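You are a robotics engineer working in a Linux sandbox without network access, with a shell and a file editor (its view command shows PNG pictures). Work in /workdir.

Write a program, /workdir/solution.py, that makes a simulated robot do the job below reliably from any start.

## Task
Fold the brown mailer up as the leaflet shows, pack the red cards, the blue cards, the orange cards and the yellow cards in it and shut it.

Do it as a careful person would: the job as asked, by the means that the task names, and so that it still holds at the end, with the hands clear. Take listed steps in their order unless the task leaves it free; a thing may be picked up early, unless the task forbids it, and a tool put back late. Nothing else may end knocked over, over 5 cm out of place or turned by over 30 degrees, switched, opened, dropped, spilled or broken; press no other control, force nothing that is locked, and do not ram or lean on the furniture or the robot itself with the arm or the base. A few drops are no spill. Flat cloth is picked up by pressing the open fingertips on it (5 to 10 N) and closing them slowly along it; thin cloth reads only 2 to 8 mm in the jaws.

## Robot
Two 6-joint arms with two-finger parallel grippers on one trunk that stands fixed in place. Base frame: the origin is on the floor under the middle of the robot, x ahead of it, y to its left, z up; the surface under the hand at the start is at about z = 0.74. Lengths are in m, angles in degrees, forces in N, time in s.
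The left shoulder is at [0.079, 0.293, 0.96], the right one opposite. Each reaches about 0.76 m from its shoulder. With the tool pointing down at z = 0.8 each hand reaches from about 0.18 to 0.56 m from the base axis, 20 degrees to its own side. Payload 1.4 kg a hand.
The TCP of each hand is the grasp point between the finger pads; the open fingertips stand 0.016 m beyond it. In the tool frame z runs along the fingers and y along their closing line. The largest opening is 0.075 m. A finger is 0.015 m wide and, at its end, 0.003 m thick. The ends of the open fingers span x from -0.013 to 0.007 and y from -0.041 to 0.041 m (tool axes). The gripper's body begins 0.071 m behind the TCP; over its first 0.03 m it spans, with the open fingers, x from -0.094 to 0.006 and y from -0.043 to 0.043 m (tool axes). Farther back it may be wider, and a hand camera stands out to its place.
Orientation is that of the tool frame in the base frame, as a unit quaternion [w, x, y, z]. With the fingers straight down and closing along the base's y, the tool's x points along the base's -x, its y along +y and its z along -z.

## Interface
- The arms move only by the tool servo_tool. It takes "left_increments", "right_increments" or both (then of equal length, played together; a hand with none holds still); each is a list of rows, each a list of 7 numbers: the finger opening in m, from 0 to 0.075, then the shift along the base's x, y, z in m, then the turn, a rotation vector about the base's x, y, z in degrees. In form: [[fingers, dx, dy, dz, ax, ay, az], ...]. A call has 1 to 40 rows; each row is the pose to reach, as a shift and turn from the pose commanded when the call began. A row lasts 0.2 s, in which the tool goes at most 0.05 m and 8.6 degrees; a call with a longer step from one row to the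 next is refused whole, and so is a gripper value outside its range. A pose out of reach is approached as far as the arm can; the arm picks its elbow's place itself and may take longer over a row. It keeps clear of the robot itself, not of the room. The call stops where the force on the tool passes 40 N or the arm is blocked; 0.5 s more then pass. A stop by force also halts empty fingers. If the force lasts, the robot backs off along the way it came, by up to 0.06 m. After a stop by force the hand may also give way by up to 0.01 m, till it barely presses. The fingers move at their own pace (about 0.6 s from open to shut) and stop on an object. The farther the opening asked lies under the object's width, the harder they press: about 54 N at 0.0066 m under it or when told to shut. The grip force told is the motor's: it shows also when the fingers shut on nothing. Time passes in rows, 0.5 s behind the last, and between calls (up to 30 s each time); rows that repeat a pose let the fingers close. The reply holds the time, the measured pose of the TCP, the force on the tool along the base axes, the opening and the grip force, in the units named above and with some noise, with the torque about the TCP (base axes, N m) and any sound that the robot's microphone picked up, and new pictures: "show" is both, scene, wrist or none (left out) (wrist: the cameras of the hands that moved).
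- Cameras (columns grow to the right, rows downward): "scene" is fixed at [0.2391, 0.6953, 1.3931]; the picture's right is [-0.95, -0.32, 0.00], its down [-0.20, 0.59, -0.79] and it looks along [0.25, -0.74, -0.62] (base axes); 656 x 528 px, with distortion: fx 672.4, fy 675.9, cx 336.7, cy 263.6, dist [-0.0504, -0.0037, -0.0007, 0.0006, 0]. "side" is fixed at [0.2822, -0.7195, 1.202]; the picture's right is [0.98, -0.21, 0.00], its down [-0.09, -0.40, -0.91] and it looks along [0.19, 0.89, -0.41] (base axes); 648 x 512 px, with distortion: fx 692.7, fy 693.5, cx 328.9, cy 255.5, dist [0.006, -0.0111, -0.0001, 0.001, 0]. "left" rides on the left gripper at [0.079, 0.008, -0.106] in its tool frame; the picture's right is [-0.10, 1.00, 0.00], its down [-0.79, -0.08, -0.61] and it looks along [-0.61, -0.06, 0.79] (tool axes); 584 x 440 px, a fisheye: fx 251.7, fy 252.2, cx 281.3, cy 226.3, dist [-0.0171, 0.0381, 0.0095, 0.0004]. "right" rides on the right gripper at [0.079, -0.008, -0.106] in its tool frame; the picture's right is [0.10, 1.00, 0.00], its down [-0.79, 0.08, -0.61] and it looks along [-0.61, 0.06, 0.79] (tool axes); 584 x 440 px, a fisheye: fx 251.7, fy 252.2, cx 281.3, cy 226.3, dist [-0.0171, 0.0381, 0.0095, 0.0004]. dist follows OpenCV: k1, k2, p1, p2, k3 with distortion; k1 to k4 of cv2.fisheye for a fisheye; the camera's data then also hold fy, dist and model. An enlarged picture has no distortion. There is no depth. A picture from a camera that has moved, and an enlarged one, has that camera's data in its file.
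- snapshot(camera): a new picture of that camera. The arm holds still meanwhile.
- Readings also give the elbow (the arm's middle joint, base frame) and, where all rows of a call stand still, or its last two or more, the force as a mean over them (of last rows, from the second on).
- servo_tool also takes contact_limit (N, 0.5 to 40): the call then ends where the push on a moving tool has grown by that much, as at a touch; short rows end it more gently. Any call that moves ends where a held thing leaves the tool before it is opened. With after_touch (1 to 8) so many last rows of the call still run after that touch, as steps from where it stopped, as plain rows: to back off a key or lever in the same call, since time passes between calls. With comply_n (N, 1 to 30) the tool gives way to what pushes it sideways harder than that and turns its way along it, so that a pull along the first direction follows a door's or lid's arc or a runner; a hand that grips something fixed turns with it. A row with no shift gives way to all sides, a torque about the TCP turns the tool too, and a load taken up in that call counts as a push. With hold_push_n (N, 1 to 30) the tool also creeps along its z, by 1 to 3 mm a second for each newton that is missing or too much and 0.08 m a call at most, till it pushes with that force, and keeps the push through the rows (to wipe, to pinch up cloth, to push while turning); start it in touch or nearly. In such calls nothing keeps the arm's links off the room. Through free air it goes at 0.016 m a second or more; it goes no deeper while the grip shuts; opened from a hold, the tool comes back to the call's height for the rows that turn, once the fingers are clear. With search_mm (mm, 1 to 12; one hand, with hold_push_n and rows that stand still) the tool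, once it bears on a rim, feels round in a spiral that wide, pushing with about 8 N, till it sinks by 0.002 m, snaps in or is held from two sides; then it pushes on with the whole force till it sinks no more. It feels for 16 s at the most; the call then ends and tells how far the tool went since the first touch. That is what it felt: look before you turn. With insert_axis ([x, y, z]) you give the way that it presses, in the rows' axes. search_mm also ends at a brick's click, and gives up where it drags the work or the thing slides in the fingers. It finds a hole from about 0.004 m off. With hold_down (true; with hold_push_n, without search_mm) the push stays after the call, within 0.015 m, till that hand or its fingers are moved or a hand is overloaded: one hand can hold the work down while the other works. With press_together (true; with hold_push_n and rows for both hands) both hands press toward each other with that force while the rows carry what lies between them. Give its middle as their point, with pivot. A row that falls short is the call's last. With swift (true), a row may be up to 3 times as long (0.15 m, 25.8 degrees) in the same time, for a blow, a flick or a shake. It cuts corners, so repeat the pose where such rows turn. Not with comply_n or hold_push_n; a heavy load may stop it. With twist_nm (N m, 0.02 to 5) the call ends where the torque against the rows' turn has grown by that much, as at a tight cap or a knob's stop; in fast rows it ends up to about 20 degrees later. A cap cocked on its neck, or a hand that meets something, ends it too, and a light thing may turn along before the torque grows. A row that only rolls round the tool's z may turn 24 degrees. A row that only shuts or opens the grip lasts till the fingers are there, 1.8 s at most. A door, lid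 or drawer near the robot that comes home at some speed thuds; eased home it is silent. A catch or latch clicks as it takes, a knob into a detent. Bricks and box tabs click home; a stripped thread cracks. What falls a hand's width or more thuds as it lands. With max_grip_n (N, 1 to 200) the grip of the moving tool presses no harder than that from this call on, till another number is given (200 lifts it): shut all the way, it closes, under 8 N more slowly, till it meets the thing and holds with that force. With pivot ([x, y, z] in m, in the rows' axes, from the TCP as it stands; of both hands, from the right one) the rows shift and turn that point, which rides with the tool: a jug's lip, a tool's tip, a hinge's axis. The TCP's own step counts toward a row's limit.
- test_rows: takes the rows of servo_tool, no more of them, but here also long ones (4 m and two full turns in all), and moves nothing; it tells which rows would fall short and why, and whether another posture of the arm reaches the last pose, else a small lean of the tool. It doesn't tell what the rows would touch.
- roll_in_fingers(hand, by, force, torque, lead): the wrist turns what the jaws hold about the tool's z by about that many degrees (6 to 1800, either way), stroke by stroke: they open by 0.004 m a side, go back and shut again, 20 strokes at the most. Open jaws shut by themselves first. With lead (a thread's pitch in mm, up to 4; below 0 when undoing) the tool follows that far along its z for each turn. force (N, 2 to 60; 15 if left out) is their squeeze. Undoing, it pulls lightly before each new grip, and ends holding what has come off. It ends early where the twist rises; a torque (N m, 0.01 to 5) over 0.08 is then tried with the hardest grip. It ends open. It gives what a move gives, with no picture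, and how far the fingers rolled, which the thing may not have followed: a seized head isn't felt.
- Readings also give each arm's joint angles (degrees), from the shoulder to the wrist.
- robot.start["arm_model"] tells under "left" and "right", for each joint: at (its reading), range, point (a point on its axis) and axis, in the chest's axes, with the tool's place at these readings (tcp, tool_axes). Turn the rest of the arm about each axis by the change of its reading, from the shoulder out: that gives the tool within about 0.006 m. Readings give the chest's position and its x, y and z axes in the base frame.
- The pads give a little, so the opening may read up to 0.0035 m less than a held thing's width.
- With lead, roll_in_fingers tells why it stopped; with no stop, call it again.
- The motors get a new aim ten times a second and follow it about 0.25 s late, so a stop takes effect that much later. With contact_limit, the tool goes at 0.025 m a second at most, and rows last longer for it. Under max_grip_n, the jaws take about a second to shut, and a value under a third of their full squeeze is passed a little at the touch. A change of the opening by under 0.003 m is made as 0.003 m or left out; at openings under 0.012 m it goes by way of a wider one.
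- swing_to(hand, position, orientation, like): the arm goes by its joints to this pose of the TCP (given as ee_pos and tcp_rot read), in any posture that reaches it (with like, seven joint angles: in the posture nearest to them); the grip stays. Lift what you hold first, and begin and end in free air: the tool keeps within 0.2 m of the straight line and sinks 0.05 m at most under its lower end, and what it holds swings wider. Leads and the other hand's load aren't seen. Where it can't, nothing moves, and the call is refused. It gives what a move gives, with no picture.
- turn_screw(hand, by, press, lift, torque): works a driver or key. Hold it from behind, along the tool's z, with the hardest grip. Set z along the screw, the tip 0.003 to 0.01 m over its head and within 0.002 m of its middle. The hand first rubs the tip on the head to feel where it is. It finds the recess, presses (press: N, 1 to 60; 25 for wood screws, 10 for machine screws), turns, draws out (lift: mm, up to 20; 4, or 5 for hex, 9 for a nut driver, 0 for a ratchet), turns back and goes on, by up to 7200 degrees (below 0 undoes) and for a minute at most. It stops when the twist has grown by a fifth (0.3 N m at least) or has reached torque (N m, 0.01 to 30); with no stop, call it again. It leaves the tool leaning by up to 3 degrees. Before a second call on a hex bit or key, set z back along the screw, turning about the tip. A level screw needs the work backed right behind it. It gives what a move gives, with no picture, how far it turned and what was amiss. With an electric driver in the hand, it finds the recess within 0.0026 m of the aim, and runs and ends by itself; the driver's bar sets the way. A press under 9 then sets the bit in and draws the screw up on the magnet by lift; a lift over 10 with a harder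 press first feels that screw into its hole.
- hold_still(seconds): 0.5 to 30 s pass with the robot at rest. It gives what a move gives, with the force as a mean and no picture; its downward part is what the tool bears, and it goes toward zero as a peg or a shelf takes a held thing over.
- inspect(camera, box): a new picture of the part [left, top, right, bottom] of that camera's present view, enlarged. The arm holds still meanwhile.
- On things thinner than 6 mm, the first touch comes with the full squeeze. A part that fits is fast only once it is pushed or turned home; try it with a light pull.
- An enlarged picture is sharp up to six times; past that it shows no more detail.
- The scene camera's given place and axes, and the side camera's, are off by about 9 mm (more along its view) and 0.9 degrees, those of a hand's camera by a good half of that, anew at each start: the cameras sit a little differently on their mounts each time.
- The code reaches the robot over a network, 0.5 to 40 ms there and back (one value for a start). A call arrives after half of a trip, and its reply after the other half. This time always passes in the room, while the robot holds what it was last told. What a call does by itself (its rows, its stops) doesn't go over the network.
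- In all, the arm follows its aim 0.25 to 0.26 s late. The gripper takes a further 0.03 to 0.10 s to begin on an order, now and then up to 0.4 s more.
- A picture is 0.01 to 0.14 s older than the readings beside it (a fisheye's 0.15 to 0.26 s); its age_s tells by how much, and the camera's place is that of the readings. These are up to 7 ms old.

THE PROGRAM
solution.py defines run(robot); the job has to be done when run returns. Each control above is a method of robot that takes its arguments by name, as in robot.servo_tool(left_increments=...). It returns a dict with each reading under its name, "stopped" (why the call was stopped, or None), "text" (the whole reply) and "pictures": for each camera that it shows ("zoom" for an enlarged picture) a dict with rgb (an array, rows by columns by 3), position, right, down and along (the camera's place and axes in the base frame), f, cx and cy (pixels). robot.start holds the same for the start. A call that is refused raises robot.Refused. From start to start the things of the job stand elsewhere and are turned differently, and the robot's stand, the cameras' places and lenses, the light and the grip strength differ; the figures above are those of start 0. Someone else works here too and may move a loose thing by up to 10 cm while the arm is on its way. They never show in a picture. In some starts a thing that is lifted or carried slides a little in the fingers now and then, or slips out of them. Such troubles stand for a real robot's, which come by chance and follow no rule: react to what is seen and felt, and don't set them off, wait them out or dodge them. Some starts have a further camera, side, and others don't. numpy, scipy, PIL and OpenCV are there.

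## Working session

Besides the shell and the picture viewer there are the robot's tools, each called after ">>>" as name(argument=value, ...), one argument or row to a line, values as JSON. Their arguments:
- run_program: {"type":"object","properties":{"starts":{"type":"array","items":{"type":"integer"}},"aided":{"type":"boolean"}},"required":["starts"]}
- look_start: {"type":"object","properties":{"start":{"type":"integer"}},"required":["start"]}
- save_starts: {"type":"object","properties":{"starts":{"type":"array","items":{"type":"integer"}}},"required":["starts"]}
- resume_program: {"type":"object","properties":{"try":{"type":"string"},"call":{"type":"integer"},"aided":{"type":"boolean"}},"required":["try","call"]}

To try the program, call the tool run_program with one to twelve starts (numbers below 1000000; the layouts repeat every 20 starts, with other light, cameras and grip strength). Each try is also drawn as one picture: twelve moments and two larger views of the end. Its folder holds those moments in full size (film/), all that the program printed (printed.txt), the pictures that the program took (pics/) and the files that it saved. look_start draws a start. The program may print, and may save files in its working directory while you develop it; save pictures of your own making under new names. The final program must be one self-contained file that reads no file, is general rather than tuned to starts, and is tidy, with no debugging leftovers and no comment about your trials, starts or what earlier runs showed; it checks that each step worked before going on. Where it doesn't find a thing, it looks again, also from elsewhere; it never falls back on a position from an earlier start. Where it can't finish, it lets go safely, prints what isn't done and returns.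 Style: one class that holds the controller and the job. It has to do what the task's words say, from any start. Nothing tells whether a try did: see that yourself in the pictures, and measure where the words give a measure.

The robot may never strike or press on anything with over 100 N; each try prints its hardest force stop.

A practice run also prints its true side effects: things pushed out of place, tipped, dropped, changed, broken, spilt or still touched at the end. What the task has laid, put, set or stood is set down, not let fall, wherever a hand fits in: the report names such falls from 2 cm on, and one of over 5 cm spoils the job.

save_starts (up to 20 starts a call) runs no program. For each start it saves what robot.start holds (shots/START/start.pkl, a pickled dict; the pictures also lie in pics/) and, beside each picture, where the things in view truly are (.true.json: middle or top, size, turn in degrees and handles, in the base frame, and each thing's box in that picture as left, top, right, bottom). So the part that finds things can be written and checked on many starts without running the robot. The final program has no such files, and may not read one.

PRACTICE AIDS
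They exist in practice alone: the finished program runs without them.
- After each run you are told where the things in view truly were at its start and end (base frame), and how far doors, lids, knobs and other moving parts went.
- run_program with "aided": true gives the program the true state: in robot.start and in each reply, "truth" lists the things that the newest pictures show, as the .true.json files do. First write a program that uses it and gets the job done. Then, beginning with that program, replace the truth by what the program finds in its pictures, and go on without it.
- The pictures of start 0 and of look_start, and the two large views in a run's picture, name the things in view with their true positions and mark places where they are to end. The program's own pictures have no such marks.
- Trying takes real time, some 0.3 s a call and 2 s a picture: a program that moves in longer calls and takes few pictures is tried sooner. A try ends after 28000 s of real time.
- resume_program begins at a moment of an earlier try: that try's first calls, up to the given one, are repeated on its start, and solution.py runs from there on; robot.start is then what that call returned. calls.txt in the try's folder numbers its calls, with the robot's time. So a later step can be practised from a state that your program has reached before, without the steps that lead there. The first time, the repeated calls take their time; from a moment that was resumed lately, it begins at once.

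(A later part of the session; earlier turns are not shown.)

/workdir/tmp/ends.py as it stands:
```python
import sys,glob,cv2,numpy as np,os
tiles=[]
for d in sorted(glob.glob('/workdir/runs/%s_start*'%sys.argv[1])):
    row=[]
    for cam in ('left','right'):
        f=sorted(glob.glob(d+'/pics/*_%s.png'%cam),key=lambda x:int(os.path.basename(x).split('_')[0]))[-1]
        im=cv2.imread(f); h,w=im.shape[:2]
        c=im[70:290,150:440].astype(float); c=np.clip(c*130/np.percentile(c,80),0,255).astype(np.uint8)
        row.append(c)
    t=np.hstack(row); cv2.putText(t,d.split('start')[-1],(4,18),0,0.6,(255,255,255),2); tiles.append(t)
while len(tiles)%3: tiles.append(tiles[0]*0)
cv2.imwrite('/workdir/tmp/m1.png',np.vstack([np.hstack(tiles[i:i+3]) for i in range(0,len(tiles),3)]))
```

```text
truly, at the end (base frame, m): brown mailer middle [0.396, -0.038, 0.741], turned -112.0 degrees; red cards middle [0.437, -0.018, 0.752], turned -22.0 degrees; brown mailer inside top [0.399, -0.04, 0.743], turned -112.0 degrees; blue cards middle [0.414, -0.082, 0.752], turned -22.0 degrees; orange cards middle [0.385, 0.007, 0.752], turned -22.0 degrees; yellow cards middle [0.358, -0.059, 0.752], turned 159.0 degrees; brown mailer right wall top middle [0.362, -0.122, 0.799], turned to 92.7 degrees (shut 90.0, open 0.0); brown mailer left wall top middle [0.429, 0.045, 0.799], turned to 91.2 degrees (shut 90.0, open 0.0); brown mailer right back ear middle [0.395, -0.135, 0.769], turned to 89.6 degrees (shut 90.0, open 0.0); brown mailer left front ear middle [0.396, 0.059, 0.77], turned to 89.6 degrees (shut 90.0, open 0.0); brown mailer right outer wall middle [0.361, -0.125, 0.771], turned to 89.5 degrees (shut 90.0, open 0.0); brown mailer right lid wing middle [0.366, -0.113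, 0.776], turned to 93.5 degrees (shut 90.0, open 0.0); brown mailer right inner wall middle [0.364, -0.119, 0.771], turned to 86.5 degrees (shut 90.0, open 0.0); brown mailer left outer wall middle [0.43, 0.049, 0.771], turned to 89.5 degrees (shut 90.0, open 0.0); brown mailer left lid wing middle [0.426, 0.038, 0.776], turned to 90.1 degrees (shut 90.0, open 0.0); brown mailer left inner wall middle [0.428, 0.042, 0.771], turned to 88.1 degrees (shut 90.0, open 0.0)
truly, parts that move: brown mailer right outer wall turns from 90 (shut) to 0 (open) degrees: 0 at the start, -0.1 to 90 on the way, 89.5 at the end; brown mailer left back ear turns from 90 (shut) to 0 (open) degrees: 0 at the start, -6.7 to 147.1 on the way, 89.6 at the end; brown mailer right wall top turns from 90 (shut) to 0 (open) degrees: 0 at the start, 0 to 96.2 on the way, 92.7 at the end; brown mailer left outer wall turns from 90 (shut) to 0 (open) degrees: 0 at the start, 0 to 90.4 on the way, 89.5 at the end; brown mailer right front ear turns from 90 (shut) to 0 (open) degrees: -0 at the start, -27.9 to 156.3 on the way, 89.6 at the end; brown mailer left wall top turns from 90 (shut) to 0 (open) degrees: 0 at the start, -0.7 to 98.1 on the way, 91.2 at the end; brown mailer right inner wall turns from 90 (shut) to 0 (open) degrees: 0 at the start, -0.1 to 109.3 on the way, 86.5 at the end; brown mailer back wall turns from 90 (shut) to 0 (open) degrees: -0 at the start, -0 to 137.9 on the way, 90.8 at the end
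The mailer is folded up, packed and shut.

start 357: the program ran to its end; ended at 1517 s after 780 calls; force stops 0; side effects: none; picture: runs/134_start357/film.png
truly, at the start (base frame, m): brown mailer middle [0.419, 0.044, 0.741], turned -65.0 degrees; red cards middle [0.534, 0.314, 0.749], turned -97.0 degrees; brown mailer inside top [0.422, 0.046, 0.743], turned -65.0 degrees; blue cards middle [0.6, -0.123, 0.749], turned -173.0 degrees; orange cards middle [0.699, 0.31, 0.749], turned 88.0 degrees; yellow cards middle [0.72, -0.112, 0.749], turned 175.0 degrees; brown mailer right front ear middle [0.385, -0.102, 0.741], turned to -0.0 degrees (shut 90.0, open 0.0); brown mailer front wall middle [0.335, 0.005, 0.741], turned to 0.0 degrees (shut 90.0, open 0.0); pink ticket roll middle [0.334, -0.26, 0.755], turned -90.0 degrees; pink ticket roll middle [0.406, -0.258, 0.755], turned -40.0 degrees; brown mailer right outer wall middle [0.47, -0.067, 0.741], turned to 0.0 degrees (shut 90.0, open 0.0); brown mailer right wall top middle [0.484, -0.097, 0.741], turned to 0.0 degrees (shut 90.0, open 0.0); brown mailer right inner wall middle [0.497, -0.126, 0.741], turned to 0.0 degrees (shut 90.0, open 0.0); pink ticket roll middle [0.338, -0.333, 0.755], turned -65.0 degrees; brown mailer left front ear middle [0.286, 0.113, 0.741], turned to -0.0 degrees (shut 90.0, open 0.0); pink ticket roll middle [0.472, -0.288, 0.755], turned 10.0 degrees
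truly, at the end (base frame, m): brown mailer middle [0.39, 0.075, 0.741], turned -112.0 degrees; red cards middle [0.434, 0.095, 0.752], turned 156.0 degrees; brown mailer inside top [0.394, 0.073, 0.743], turned -112.0 degrees; blue cards middle [0.408, 0.032, 0.752], turned 157.0 degrees; orange cards middle [0.377, 0.117, 0.752], turned -23.0 degrees; yellow cards middle [0.351, 0.054, 0.752], turned 157.0 degrees; brown mailer right wall top middle [0.356, -0.009, 0.799], turned to 93.5 degrees (shut 90.0, open 0.0); brown mailer left wall top middle [0.424, 0.158, 0.799], turned to 91.9 degrees (shut 90.0, open 0.0); brown mailer left front ear middle [0.391, 0.172, 0.77], turned to 89.6 degrees (shut 90.0, open 0.0); brown mailer right back ear middle [0.388, -0.022, 0.769], turned to 89.6 degrees (shut 90.0, open 0.0); brown mailer right outer wall middle [0.354, -0.012, 0.771], turned to 89.5 degrees (shut 90.0, open 0.0); brown mailer left lid wing middle [0.421, 0.151, 0.776], turned to 90.0 degrees (shut 90.0, open 0.0); brown mailer left outer wall middle [0.425, 0.161, 0.771], turned to 89.5 degrees (shut 90.0, open 0.0); brown mailer left inner wall middle [0.423, 0.155, 0.771], turned to 87.4 degrees (shut 90.0, open 0.0); brown mailer right lid wing middle [0.359, 0.001, 0.776], turned to 95.3 degrees (shut 90.0, open 0.0); brown mailer right inner wall middle [0.357, -0.005, 0.771], turned to 85.8 degrees (shut 90.0, open 0.0)
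truly, parts that move: brown mailer right front ear turns from 90 (shut) to 0 (open) degrees: -0 at the start, -18.3 to 156.7 on the way, 89.6 at the end; brown mailer front wall turns from 90 (shut) to 0 (open) degrees: 0 at the start, 0 to 143 on the way, 89.3 at the end; brown mailer right outer wall turns from 90 (shut) to 0 (open) degrees: 0 at the start, -0.1 to 90 on the way, 89.5 at the end; brown mailer right wall top turns from 90 (shut) to 0 (open) degrees: 0 at the start, 0 to 97.4 on the way, 93.5 at the end; brown mailer right inner wall turns from 90 (shut) to 0 (open) degrees: 0 at the start, 0 to 110 on the way, 85.8 at the end; brown mailer left front ear turns from 90 (shut) to 0 (open) degrees: -0 at the start, -18.3 to 157.8 on the way, 89.6 at the end; brown mailer left inner wall turns from 90 (shut) to 0 (open) degrees: 0 at the start, -0.1 to 108.4 on the way, 87.4 at the end; brown mailer left wall top turns from 90 (shut) to 0 (open) degrees: 0 at the start, 0 to 98.2 on the way, 91.9 at the end
The mailer is folded up, packed and shut.

start 358: the program ran to its end; ended at 1510 s after 754 calls; force stops 0; side effects: none; picture: runs/134_start358/film.png
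truly, at the start (base frame, m): brown mailer middle [0.359, -0.143, 0.741], turned -91.0 degrees; red cards middle [0.512, 0.086, 0.749], turned 16.0 degrees; brown mailer inside top [0.363, -0.143, 0.743], turned -91.0 degrees; blue cards middle [0.488, -0.334, 0.749], turned -45.0 degrees; orange cards middle [0.655, 0.003, 0.749], turned 72.0 degrees; yellow cards middle [0.632, -0.323, 0.749], turned 176.0 degrees; brown mailer right front ear middle [0.266, -0.261, 0.741], turned to -0.0 degrees (shut 90.0, open 0.0); brown mailer right outer wall middle [0.358, -0.266, 0.741], turned to 0.0 degrees (shut 90.0, open 0.0); brown mailer right wall top middle [0.358, -0.298, 0.741], turned to 0.0 degrees (shut 90.0, open 0.0); brown mailer right inner wall middle [0.357, -0.33, 0.741], turned to 0.0 degrees (shut 90.0, open 0.0); brown mailer front wall middle [0.266, -0.142, 0.741], turned to 0.0 degrees (shut 90.0, open 0.0); brown mailer right back ear middle [0.45, -0.263, 0.741], turned to 0.0 degrees (shut 90.0, open 0.0); pink ticket roll middle [0.284, -0.46, 0.755], turned -90.0 degrees; brown mailer back wall middle [0.452, -0.144, 0.741], turned to -0.0 degrees (shut 90.0, open 0.0); pink ticket roll middle [0.356, -0.458, 0.755], turned -40.0 degrees; brown mailer left front ear middle [0.268, -0.024, 0.741], turned to -0.0 degrees (shut 90.0, open 0.0)
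truly, at the end (base frame, m): brown mailer middle [0.407, -0.042, 0.741], turned -110.0 degrees; red cards middle [0.448, -0.02, 0.752], turned -21.0 degrees; brown mailer inside top [0.41, -0.044, 0.743], turned -110.0 degrees; blue cards middle [0.428, -0.086, 0.752], turned -19.0 degrees; orange cards middle [0.394, 0.002, 0.752], turned -20.0 degrees; yellow cards middle [0.375, -0.065, 0.752], turned 160.0 degrees; brown mailer right wall top middle [0.376, -0.127, 0.799], turned to 91.8 degrees (shut 90.0, open 0.0); brown mailer left wall top middle [0.438, 0.042, 0.799], turned to 93.8 degrees (shut 90.0, open 0.0); brown mailer left front ear middle [0.404, 0.055, 0.77], turned to 89.6 degrees (shut 90.0, open 0.0); brown mailer right back ear middle [0.409, -0.139, 0.769], turned to 89.6 degrees (shut 90.0, open 0.0); brown mailer right outer wall middle [0.374, -0.13, 0.771], turned to 89.5 degrees (shut 90.0, open 0.0); brown mailer right lid wing middle [0.379, -0.118, 0.776], turned to 93.5 degrees (shut 90.0, open 0.0); brown mailer right inner wall middle [0.377, -0.123, 0.771], turned to 87.5 degrees (shut 90.0, open 0.0); brown mailer left outer wall middle [0.439, 0.046, 0.771], turned to 89.5 degrees (shut 90.0, open 0.0); brown mailer left lid wing middle [0.435, 0.035, 0.776], turned to 89.8 degrees (shut 90.0, open 0.0); brown mailer left inner wall middle [0.436, 0.039, 0.771], turned to 85.4 degrees (shut 90.0, open 0.0)
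truly, parts that move: brown mailer right front ear turns from 90 (shut) to 0 (open) degrees: -0 at the start, -7.7 to 151.7 on the way, 89.6 at the end; brown mailer right outer wall turns from 90 (shut) to 0 (open) degrees: 0 at the start, -0.1 to 89.9 on the way, 89.5 at the end; brown mailer right wall top turns from 90 (shut) to 0 (open) degrees: 0 at the start, 0 to 97.5 on the way, 91.8 at the end; brown mailer right inner wall turns from 90 (shut) to 0 (open) degrees: 0 at the start, -0.1 to 109.9 on the way, 87.5 at the end; brown mailer front wall turns from 90 (shut) to 0 (open) degrees: 0 at the start, 0 to 138.4 on the way, 89.4 at the end; brown mailer right back ear turns from 90 (shut) to 0 (open) degrees: 0 at the start, -5 to 153.1 on the way, 89.6 at the end; brown mailer back wall turns from 90 (shut) to 0 (open) degrees: -0 at the start, -0.1 to 137.1 on the way, 90.7 at the end; brown mailer left front ear turns from 90 (shut) to 0 (open) degrees: -0 at the start, -7.7 to 150.8 on the way, 89.6 at the end
The mailer is folded up, packed and shut.

start 361: the program ran to its end; ended at 1424 s after 693 calls; force stops 0; side effects: none; picture: runs/134_start361/film.png
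truly, at the start (base frame, m): brown mailer middle [0.238, -0.001, 0.741], turned -107.0 degrees; red cards middle [0.454, 0.152, 0.749], turned 26.0 degrees; brown mailer inside top [0.242, -0.002, 0.743], turned -107.0 degrees; blue cards middle [0.455, -0.247, 0.749], turned -8.0 degrees; orange cards middle [0.562, 0.211, 0.749], turned 115.0 degrees; yellow cards middle [0.541, -0.224, 0.749], turned 65.0 degrees; brown mailer right lid wing middle [0.386, -0.153, 0.741], turned to 0.0 degrees (shut 90.0, open 0.0); brown mailer right back ear middle [0.292, -0.141, 0.741], turned to 0.0 degrees (shut 90.0, open 0.0); brown mailer right wall top middle [0.193, -0.149, 0.741], turned to 0.0 degrees (shut 90.0, open 0.0); brown mailer right inner wall middle [0.184, -0.18, 0.741], turned to 0.0 degrees (shut 90.0, open 0.0); brown mailer right outer wall middle [0.203, -0.118, 0.741], turned to 0.0 degrees (shut 90.0, open 0.0); brown mailer lid middle [0.414, -0.054, 0.741], turned to -0.0 degrees (shut 90.0, open 0.0); pink ticket roll middle [0.256, -0.358, 0.755], turned -40.0 degrees; brown mailer back wall middle [0.327, -0.028, 0.741], turned to -0.0 degrees (shut 90.0, open 0.0); pink ticket roll middle [0.322, -0.388, 0.755], turned 10.0 degrees; brown mailer tuck flap middle [0.498, -0.079, 0.741], turned to -0.0 degrees (shut 90.0, open 0.0)
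truly, at the end (base frame, m): brown mailer middle [0.404, 0.011, 0.741], turned -112.0 degrees; red cards middle [0.447, 0.032, 0.752], turned -22.0 degrees; brown mailer inside top [0.407, 0.009, 0.743], turned -112.0 degrees; blue cards middle [0.421, -0.03, 0.752], turned -21.0 degrees; orange cards middle [0.393, 0.053, 0.752], turned -22.0 degrees; yellow cards middle [0.367, -0.01, 0.752], turned 159.0 degrees; brown mailer right wall top middle [0.37, -0.073, 0.799], turned to 93.6 degrees (shut 90.0, open 0.0); brown mailer left wall top middle [0.437, 0.094, 0.799], turned to 91.4 degrees (shut 90.0, open 0.0); brown mailer left front ear middle [0.403, 0.107, 0.77], turned to 89.6 degrees (shut 90.0, open 0.0); brown mailer right back ear middle [0.403, -0.086, 0.769], turned to 89.6 degrees (shut 90.0, open 0.0); brown mailer right outer wall middle [0.369, -0.076, 0.771], turned to 89.5 degrees (shut 90.0, open 0.0); brown mailer right lid wing middle [0.374, -0.063, 0.776], turned to 96.2 degrees (shut 90.0, open 0.0); brown mailer right inner wall middle [0.372, -0.07, 0.771], turned to 85.7 degrees (shut 90.0, open 0.0); brown mailer left outer wall middle [0.438, 0.098, 0.771], turned to 89.5 degrees (shut 90.0, open 0.0); brown mailer left lid wing middle [0.433, 0.087, 0.776], turned to 90.1 degrees (shut 90.0, open 0.0); brown mailer left inner wall middle [0.435, 0.091, 0.771], turned to 87.9 degrees (shut 90.0, open 0.0)
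truly, parts that move: brown mailer right lid wing turns from 90 (shut) to 0 (open) degrees: 0 at the start, 0 to 161.1 on the way, 96.2 at the end; brown mailer right back ear turns from 90 (shut) to 0 (open) degrees: 0 at the start, -7.2 to 151.3 on the way, 89.6 at the end; brown mailer right wall top turns from 90 (shut) to 0 (open) degrees: 0 at the start, 0 to 97.5 on the way, 93.6 at the end; brown mailer right inner wall turns from 90 (shut) to 0 (open) degrees: 0 at the start, 0 to 109.4 on the way, 85.7 at the end; brown mailer right outer wall turns from 90 (shut) to 0 (open) degrees: 0 at the start, -0.1 to 89.9 on the way, 89.5 at the end; brown mailer lid turns from 90 (shut) to 0 (open) degrees: -0 at the start, -126.3 to 91.1 on the way, 91.1 at the end; brown mailer back wall turns from 90 (shut) to 0 (open) degrees: -0 at the start, -0.1 to 138.2 on the way, 90.8 at the end; brown mailer tuck flap turns from 90 (shut) to 0 (open) degrees: -0 at the start, -0 to 127.1 on the way, 88.5 at the end
The mailer is folded up, packed and shut.

start 364: the program ran to its end; ended at 1457 s after 737 calls; force stops 0; side effects: none; picture: runs/134_start364/film.png
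truly, at the start (base frame, m): brown mailer middle [0.323, -0.071, 0.741], turned -75.0 degrees; red cards middle [0.392, 0.205, 0.749], turned 151.0 degrees; brown mailer inside top [0.326, -0.07, 0.743], turned -75.0 degrees; blue cards middle [0.552, -0.226, 0.749], turned -160.0 degrees; orange cards middle [0.581, 0.177, 0.749], turned 144.0 degrees; yellow cards middle [0.477, -0.23, 0.749], turned 0.0 degrees; brown mailer right outer wall middle [0.354, -0.189, 0.741], turned to 0.0 degrees (shut 90.0, open 0.0); brown mailer left wall top middle [0.283, 0.079, 0.741], turned to 0.0 degrees (shut 90.0, open 0.0); brown mailer left back ear middle [0.381, 0.068, 0.741], turned to 0.0 degrees (shut 90.0, open 0.0); brown mailer right wall top middle [0.363, -0.22, 0.741], turned to 0.0 degrees (shut 90.0, open 0.0); brown mailer left outer wall middle [0.291, 0.048, 0.741], turned to 0.0 degrees (shut 90.0, open 0.0); brown mailer left inner wall middle [0.274, 0.11, 0.741], turned to 0.0 degrees (shut 90.0, open 0.0); brown mailer right inner wall middle [0.371, -0.251, 0.741], turned to 0.0 degrees (shut 90.0, open 0.0); brown mailer right back ear middle [0.442, -0.161, 0.741], turned to 0.0 degrees (shut 90.0, open 0.0); brown mailer right front ear middle [0.265, -0.209, 0.741], turned to -0.0 degrees (shut 90.0, open 0.0); brown mailer back wall middle [0.413, -0.047, 0.741], turned to -0.0 degrees (shut 90.0, open 0.0)
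truly, at the end (base frame, m): brown mailer middle [0.407, 0.01, 0.741], turned -113.0 degrees; red cards middle [0.451, 0.028, 0.752], turned 156.0 degrees; brown mailer inside top [0.411, 0.008, 0.743], turned -113.0 degrees; blue cards middle [0.424, -0.034, 0.752], turned 156.0 degrees; orange cards middle [0.4, 0.053, 0.752], turned -23.0 degrees; yellow cards middle [0.37, -0.008, 0.752], turned -23.0 degrees; brown mailer right wall top middle [0.372, -0.073, 0.799], turned to 93.5 degrees (shut 90.0, open 0.0); brown mailer left wall top middle [0.442, 0.093, 0.799], turned to 92.4 degrees (shut 90.0, open 0.0); brown mailer right back ear middle [0.404, -0.087, 0.769], turned to 89.6 degrees (shut 90.0, open 0.0); brown mailer left front ear middle [0.409, 0.107, 0.77], turned to 89.6 degrees (shut 90.0, open 0.0); brown mailer right outer wall middle [0.37, -0.076, 0.771], turned to 89.5 degrees (shut 90.0, open 0.0); brown mailer right lid wing middle [0.376, -0.064, 0.776], turned to 96.3 degrees (shut 90.0, open 0.0); brown mailer right inner wall middle [0.373, -0.07, 0.771], turned to 85.8 degrees (shut 90.0, open 0.0); brown mailer left outer wall middle [0.443, 0.096, 0.771], turned to 89.5 degrees (shut 90.0, open 0.0); brown mailer left lid wing middle [0.439, 0.085, 0.776], turned to 89.8 degrees (shut 90.0, open 0.0); brown mailer right front ear middle [0.339, -0.059, 0.77], turned to 89.6 degrees (shut 90.0, open 0.0)
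truly, parts that move: brown mailer right outer wall turns from 90 (shut) to 0 (open) degrees: 0 at the start, -0.1 to 90 on the way, 89.5 at the end; brown mailer left wall top turns from 90 (shut) to 0 (open) degrees: 0 at the start, -0.2 to 98.3 on the way, 92.4 at the end; brown mailer left back ear turns from 90 (shut) to 0 (open) degrees: 0 at the start, -4.1 to 149.4 on the way, 89.6 at the end; brown mailer right wall top turns from 90 (shut) to 0 (open) degrees: 0 at the start, 0 to 97.1 on the way, 93.5 at the end; brown mailer left outer wall turns from 90 (shut) to 0 (open) degrees: 0 at the start, -0.1 to 90.2 on the way, 89.5 at the end; brown mailer left inner wall turns from 90 (shut) to 0 (open) degrees: 0 at the start, 0 to 99.1 on the way, 86.9 at the end; brown mailer right inner wall turns from 90 (shut) to 0 (open) degrees: 0 at the start, -0.1 to 110.3 on the way, 85.8 at the end; brown mailer right back ear turns from 90 (shut) to 0 (open) degrees: 0 at the start, -4.1 to 151.1 on the way, 89.6 at the end
The mailer is folded up, packed and shut.

start 370: the program ran to its end; ended at 1468 s after 722 calls; force stops 0; side effects: none; picture: runs/134_start370/film.png
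truly, at the start (base frame, m): brown mailer middle [0.265, 0.074, 0.741], turned -88.0 degrees; red cards middle [0.388, 0.308, 0.749], turned -22.0 degrees; brown mailer inside top [0.269, 0.075, 0.743], turned -88.0 degrees; blue cards middle [0.381, -0.149, 0.749], turned -12.0 degrees; orange cards middle [0.5, 0.298, 0.749], turned 39.0 degrees; yellow cards middle [0.553, -0.08, 0.749], turned -168.0 degrees; brown mailer right outer wall middle [0.27, -0.048, 0.741], turned to 0.0 degrees (shut 90.0, open 0.0); brown mailer right wall top middle [0.271, -0.08, 0.741], turned to 0.0 degrees (shut 90.0, open 0.0); brown mailer right inner wall middle [0.272, -0.112, 0.741], turned to 0.0 degrees (shut 90.0, open 0.0); brown mailer right front ear middle [0.178, -0.047, 0.741], turned to -0.0 degrees (shut 90.0, open 0.0); brown mailer left back ear middle [0.353, 0.196, 0.741], turned to 0.0 degrees (shut 90.0, open 0.0); brown mailer right back ear middle [0.361, -0.041, 0.741], turned to 0.0 degrees (shut 90.0, open 0.0); brown mailer left inner wall middle [0.259, 0.261, 0.741], turned to 0.0 degrees (shut 90.0, open 0.0); brown mailer left wall top middle [0.26, 0.229, 0.741], turned to 0.0 degrees (shut 90.0, open 0.0); brown mailer left lid wing middle [0.448, 0.184, 0.741], turned to 0.0 degrees (shut 90.0, open 0.0); brown mailer front wall middle [0.173, 0.071, 0.741], turned to 0.0 degrees (shut 90.0, open 0.0)
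truly, at the end (base frame, m): brown mailer middle [0.391, 0.075, 0.741], turned -113.0 degrees; red cards middle [0.433, 0.096, 0.752], turned 157.0 degrees; brown mailer inside top [0.394, 0.073, 0.743], turned -113.0 degrees; blue cards middle [0.409, 0.032, 0.752], turned -23.0 degrees; orange cards middle [0.379, 0.118, 0.752], turned -23.0 degrees; yellow cards middle [0.352, 0.055, 0.752], turned -22.0 degrees; brown mailer right wall top middle [0.356, -0.008, 0.799], turned to 93.5 degrees (shut 90.0, open 0.0); brown mailer left wall top middle [0.426, 0.158, 0.799], turned to 92.8 degrees (shut 90.0, open 0.0); brown mailer right back ear middle [0.388, -0.022, 0.769], turned to 89.6 degrees (shut 90.0, open 0.0); brown mailer right outer wall middle [0.354, -0.012, 0.771], turned to 89.5 degrees (shut 90.0, open 0.0); brown mailer left lid wing middle [0.422, 0.15, 0.776], turned to 89.9 degrees (shut 90.0, open 0.0); brown mailer left outer wall middle [0.427, 0.161, 0.771], turned to 89.5 degrees (shut 90.0, open 0.0); brown mailer right lid wing middle [0.359, 0.0, 0.776], turned to 93.6 degrees (shut 90.0, open 0.0); brown mailer left inner wall middle [0.424, 0.154, 0.771], turned to 86.5 degrees (shut 90.0, open 0.0); brown mailer right inner wall middle [0.357, -0.005, 0.771], turned to 85.8 degrees (shut 90.0, open 0.0); brown mailer left back ear middle [0.458, 0.144, 0.769], turned to 89.6 degrees (shut 90.0, open 0.0)
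truly, parts that move: brown mailer right outer wall turns from 90 (shut) to 0 (open) degrees: 0 at the start, -0.1 to 90 on the way, 89.5 at the end; brown mailer right wall top turns from 90 (shut) to 0 (open) degrees: 0 at the start, 0 to 97 on the way, 93.5 at the end; brown mailer right inner wall turns from 90 (shut) to 0 (open) degrees: 0 at the start, 0 to 110.2 on the way, 85.8 at the end; brown mailer right front ear turns from 90 (shut) to 0 (open) degrees: -0 at the start, -18.9 to 156.7 on the way, 89.6 at the end; brown mailer left back ear turns from 90 (shut) to 0 (open) degrees: 0 at the start, -6.5 to 147.1 on the way, 89.6 at the end; brown mailer right back ear turns from 90 (shut) to 0 (open) degrees: 0 at the start, -6.5 to 150.3 on the way, 89.6 at the end; brown mailer left inner wall turns from 90 (shut) to 0 (open) degrees: 0 at the start, 0 to 99.7 on the way, 86.5 at the end; brown mailer left wall top turns from 90 (shut) to 0 (open) degrees: 0 at the start, -0.5 to 97.9 on the way, 92.8 at the end
The mailer is folded up, packed and shut.

start 379: the program ran to its end; ended at 1455 s after 715 calls; force stops 0; side effects: none; picture: runs/134_start379/film.png
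truly, at the start (base frame, m): brown mailer middle [0.326, 0.06, 0.741], turned -113.0 degrees; red cards middle [0.569, 0.188, 0.749], turned -108.0 degrees; brown mailer inside top [0.33, 0.059, 0.743], turned -113.0 degrees; blue cards middle [0.342, -0.214, 0.749], turned -77.0 degrees; orange cards middle [0.705, 0.225, 0.749], turned -75.0 degrees; yellow cards middle [0.568, -0.185, 0.749], turned -153.0 degrees; brown mailer right back ear middle [0.364, -0.085, 0.741], turned to 0.0 degrees (shut 90.0, open 0.0); brown mailer right wall top middle [0.265, -0.082, 0.741], turned to 0.0 degrees (shut 90.0, open 0.0); brown mailer right outer wall middle [0.278, -0.052, 0.741], turned to 0.0 degrees (shut 90.0, open 0.0); brown mailer right inner wall middle [0.252, -0.111, 0.741], turned to 0.0 degrees (shut 90.0, open 0.0); brown mailer right lid wing middle [0.456, -0.109, 0.741], turned to 0.0 degrees (shut 90.0, open 0.0); brown mailer right front ear middle [0.195, -0.012, 0.741], turned to -0.0 degrees (shut 90.0, open 0.0); brown mailer back wall middle [0.412, 0.023, 0.741], turned to -0.0 degrees (shut 90.0, open 0.0); pink ticket roll middle [0.306, -0.308, 0.755], turned -40.0 degrees; brown mailer lid middle [0.496, -0.013, 0.741], turned to -0.0 degrees (shut 90.0, open 0.0); pink ticket roll middle [0.234, -0.31, 0.755], turned -90.0 degrees
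truly, at the end (base frame, m): brown mailer middle [0.401, 0.06, 0.741], turned -111.0 degrees; red cards middle [0.445, 0.083, 0.752], turned 159.0 degrees; brown mailer inside top [0.405, 0.059, 0.743], turned -111.0 degrees; blue cards middle [0.421, 0.019, 0.752], turned -21.0 degrees; orange cards middle [0.389, 0.102, 0.752], turned 158.0 degrees; yellow cards middle [0.362, 0.04, 0.752], turned -22.0 degrees; brown mailer right wall top middle [0.369, -0.024, 0.799], turned to 93.5 degrees (shut 90.0, open 0.0); brown mailer left wall top middle [0.434, 0.144, 0.799], turned to 93.6 degrees (shut 90.0, open 0.0); brown mailer left front ear middle [0.401, 0.157, 0.77], turned to 89.6 degrees (shut 90.0, open 0.0); brown mailer right back ear middle [0.401, -0.037, 0.769], turned to 89.6 degrees (shut 90.0, open 0.0); brown mailer right outer wall middle [0.367, -0.027, 0.771], turned to 89.5 degrees (shut 90.0, open 0.0); brown mailer right lid wing middle [0.372, -0.014, 0.776], turned to 96.1 degrees (shut 90.0, open 0.0); brown mailer right inner wall middle [0.37, -0.02, 0.771], turned to 85.8 degrees (shut 90.0, open 0.0); brown mailer left outer wall middle [0.436, 0.147, 0.771], turned to 89.5 degrees (shut 90.0, open 0.0); brown mailer left lid wing middle [0.431, 0.137, 0.776], turned to 89.7 degrees (shut 90.0, open 0.0); brown mailer left inner wall middle [0.433, 0.141, 0.771], turned to 85.7 degrees (shut 90.0, open 0.0)
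truly, parts that move: brown mailer right back ear turns from 90 (shut) to 0 (open) degrees: 0 at the start, -9.4 to 155.3 on the way, 89.6 at the end; brown mailer right wall top turns from 90 (shut) to 0 (open) degrees: 0 at the start, 0 to 96.9 on the way, 93.5 at the end; brown mailer right outer wall turns from 90 (shut) to 0 (open) degrees: 0 at the start, -0.1 to 89.9 on the way, 89.5 at the end; brown mailer right inner wall turns from 90 (shut) to 0 (open) degrees: 0 at the start, 0 to 109.7 on the way, 85.8 at the end; brown mailer right lid wing turns from 90 (shut) to 0 (open) degrees: 0 at the start, 0 to 161.2 on the way, 96.1 at the end; brown mailer right front ear turns from 90 (shut) to 0 (open) degrees: -0 at the start, -17.9 to 152.3 on the way, 89.6 at the end; brown mailer back wall turns from 90 (shut) to 0 (open) degrees: -0 at the start, -0.1 to 139.2 on the way, 91 at the end; brown mailer lid turns from 90 (shut) to 0 (open) degrees: -0 at the start, -126.7 to 91.2 on the way, 91.2 at the end
The mailer is folded up, packed and shut.
```

```bash
cd /workdir; cmp solution.py /tmp/solution_134.py && echo same; wc -l solution.py; python3 tmp/lint.py solution.py; python3 tmp/ends.py 134; ls runs | tail -15
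```

```text
same
1825 solution.py
attrs not in init set()
long lines []
133_start353
133_start355
133_start359
134_start340
134_start342
134_start349
134_start352
134_start354
134_start356
134_start357
134_start358
134_start361
134_start364
134_start370
134_start379
```

View /workdir/tmp/m1.png

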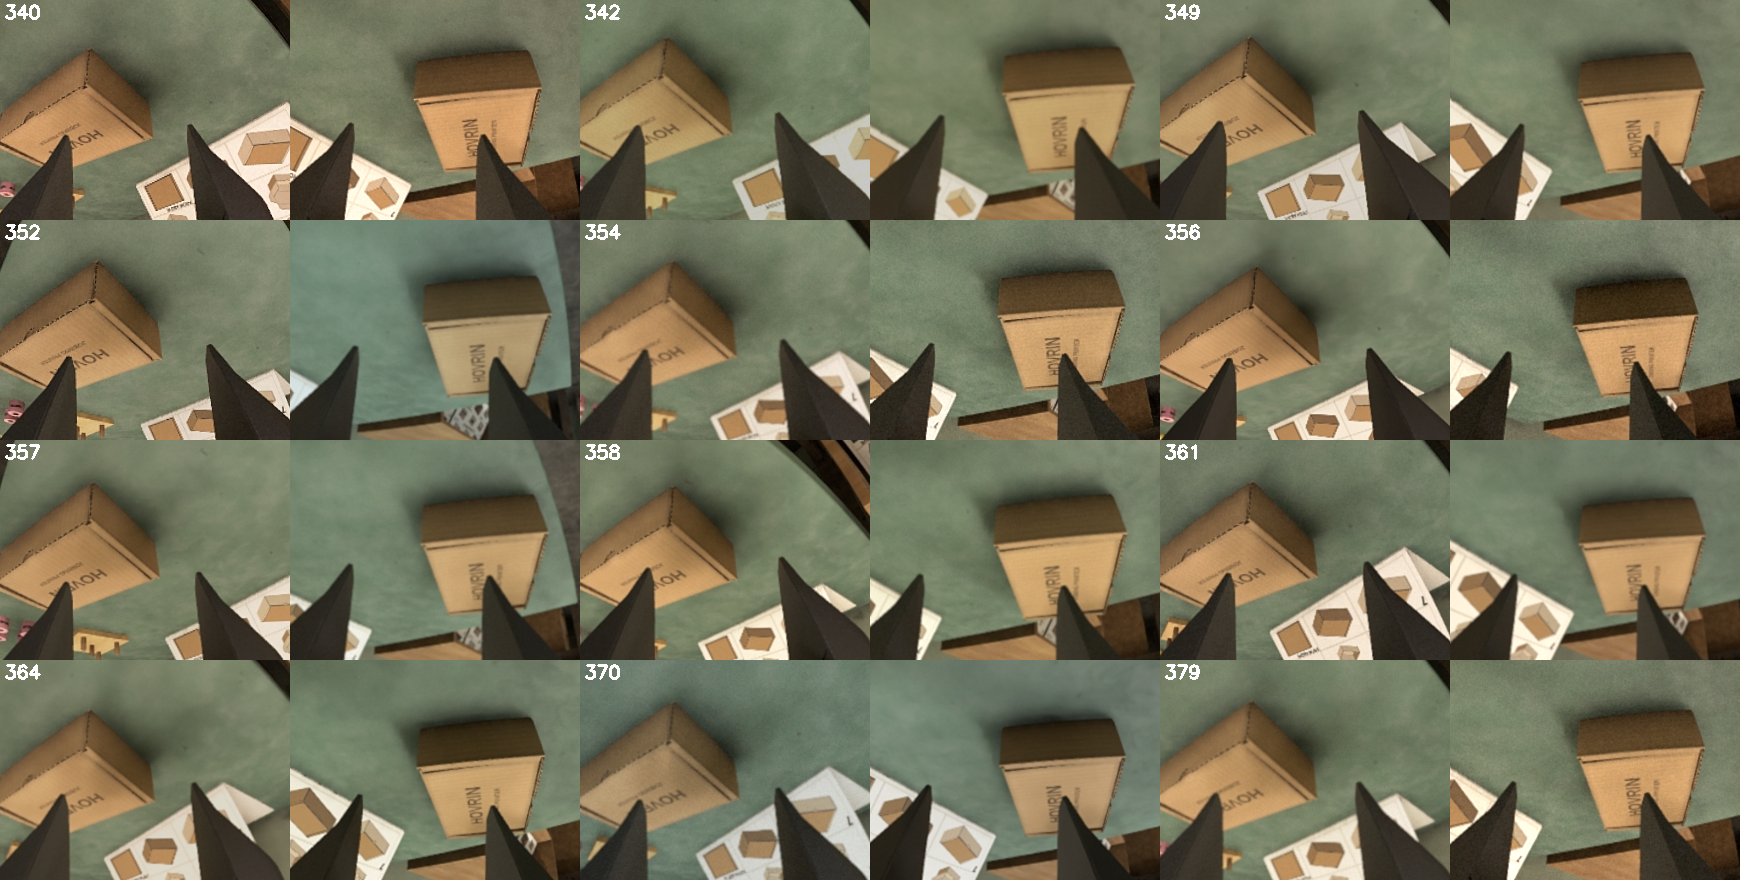

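```bash
cd /workdir; for d in runs/134_start*; do echo "== $d"; cat $d/printed.txt | tail -8; done; ls runs/134_start340
```

```text
== runs/134_start340
The mailer is folded up, packed and shut.
== runs/134_start342
The mailer is folded up, packed and shut.
== runs/134_start349
The mailer is folded up, packed and shut.
== runs/134_start352
The mailer is folded up, packed and shut.
== runs/134_start354
The mailer is folded up, packed and shut.
== runs/134_start356
The mailer is folded up, packed and shut.
== runs/134_start357
The mailer is folded up, packed and shut.
== runs/134_start358
The mailer is folded up, packed and shut.
== runs/134_start361
The mailer is folded up, packed and shut.
== runs/134_start364
The mailer is folded up, packed and shut.
== runs/134_start370
The mailer is folded up, packed and shut.
== runs/134_start379
The mailer is folded up, packed and shut.
calls.txt
film
film.png
pics
printed.txt
solution.py
```

```bash
cd /workdir; head -5 runs/134_start340/calls.txt | cut -c1-300; for d in runs/134_start*; do echo "$d $(wc -l < $d/calls.txt) $(tail -1 $d/calls.txt | cut -c1-60)"; grep -i -E "left the|slip|thud|stopped|lost" $d/calls.txt | cut -c1-200 | sed -E 's/^[0-9 ]+//' | sed -E 's/[0-9.]+/N/g' | sort | uniq -c | head -5; done
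```

```text
1 0.1 s snapshot
2 0.1 s snapshot
3 2.6 s servo_tool
4 4.5 s servo_tool
5 4.5 s snapshot
runs/134_start340 752 752 1555.0 s snapshot
runs/134_start342 722 722 1454.7 s snapshot
runs/134_start349 766 766 1517.0 s snapshot
runs/134_start352 761 761 1528.5 s snapshot
runs/134_start354 744 744 1480.2 s snapshot
runs/134_start356 717 717 1454.5 s snapshot
runs/134_start357 780 780 1516.7 s snapshot
runs/134_start358 754 754 1509.8 s snapshot
runs/134_start361 693 693 1423.9 s snapshot
runs/134_start364 737 737 1457.1 s snapshot
runs/134_start370 722 722 1467.6 s snapshot
runs/134_start379 715 715 1455.0 s snapshot
```

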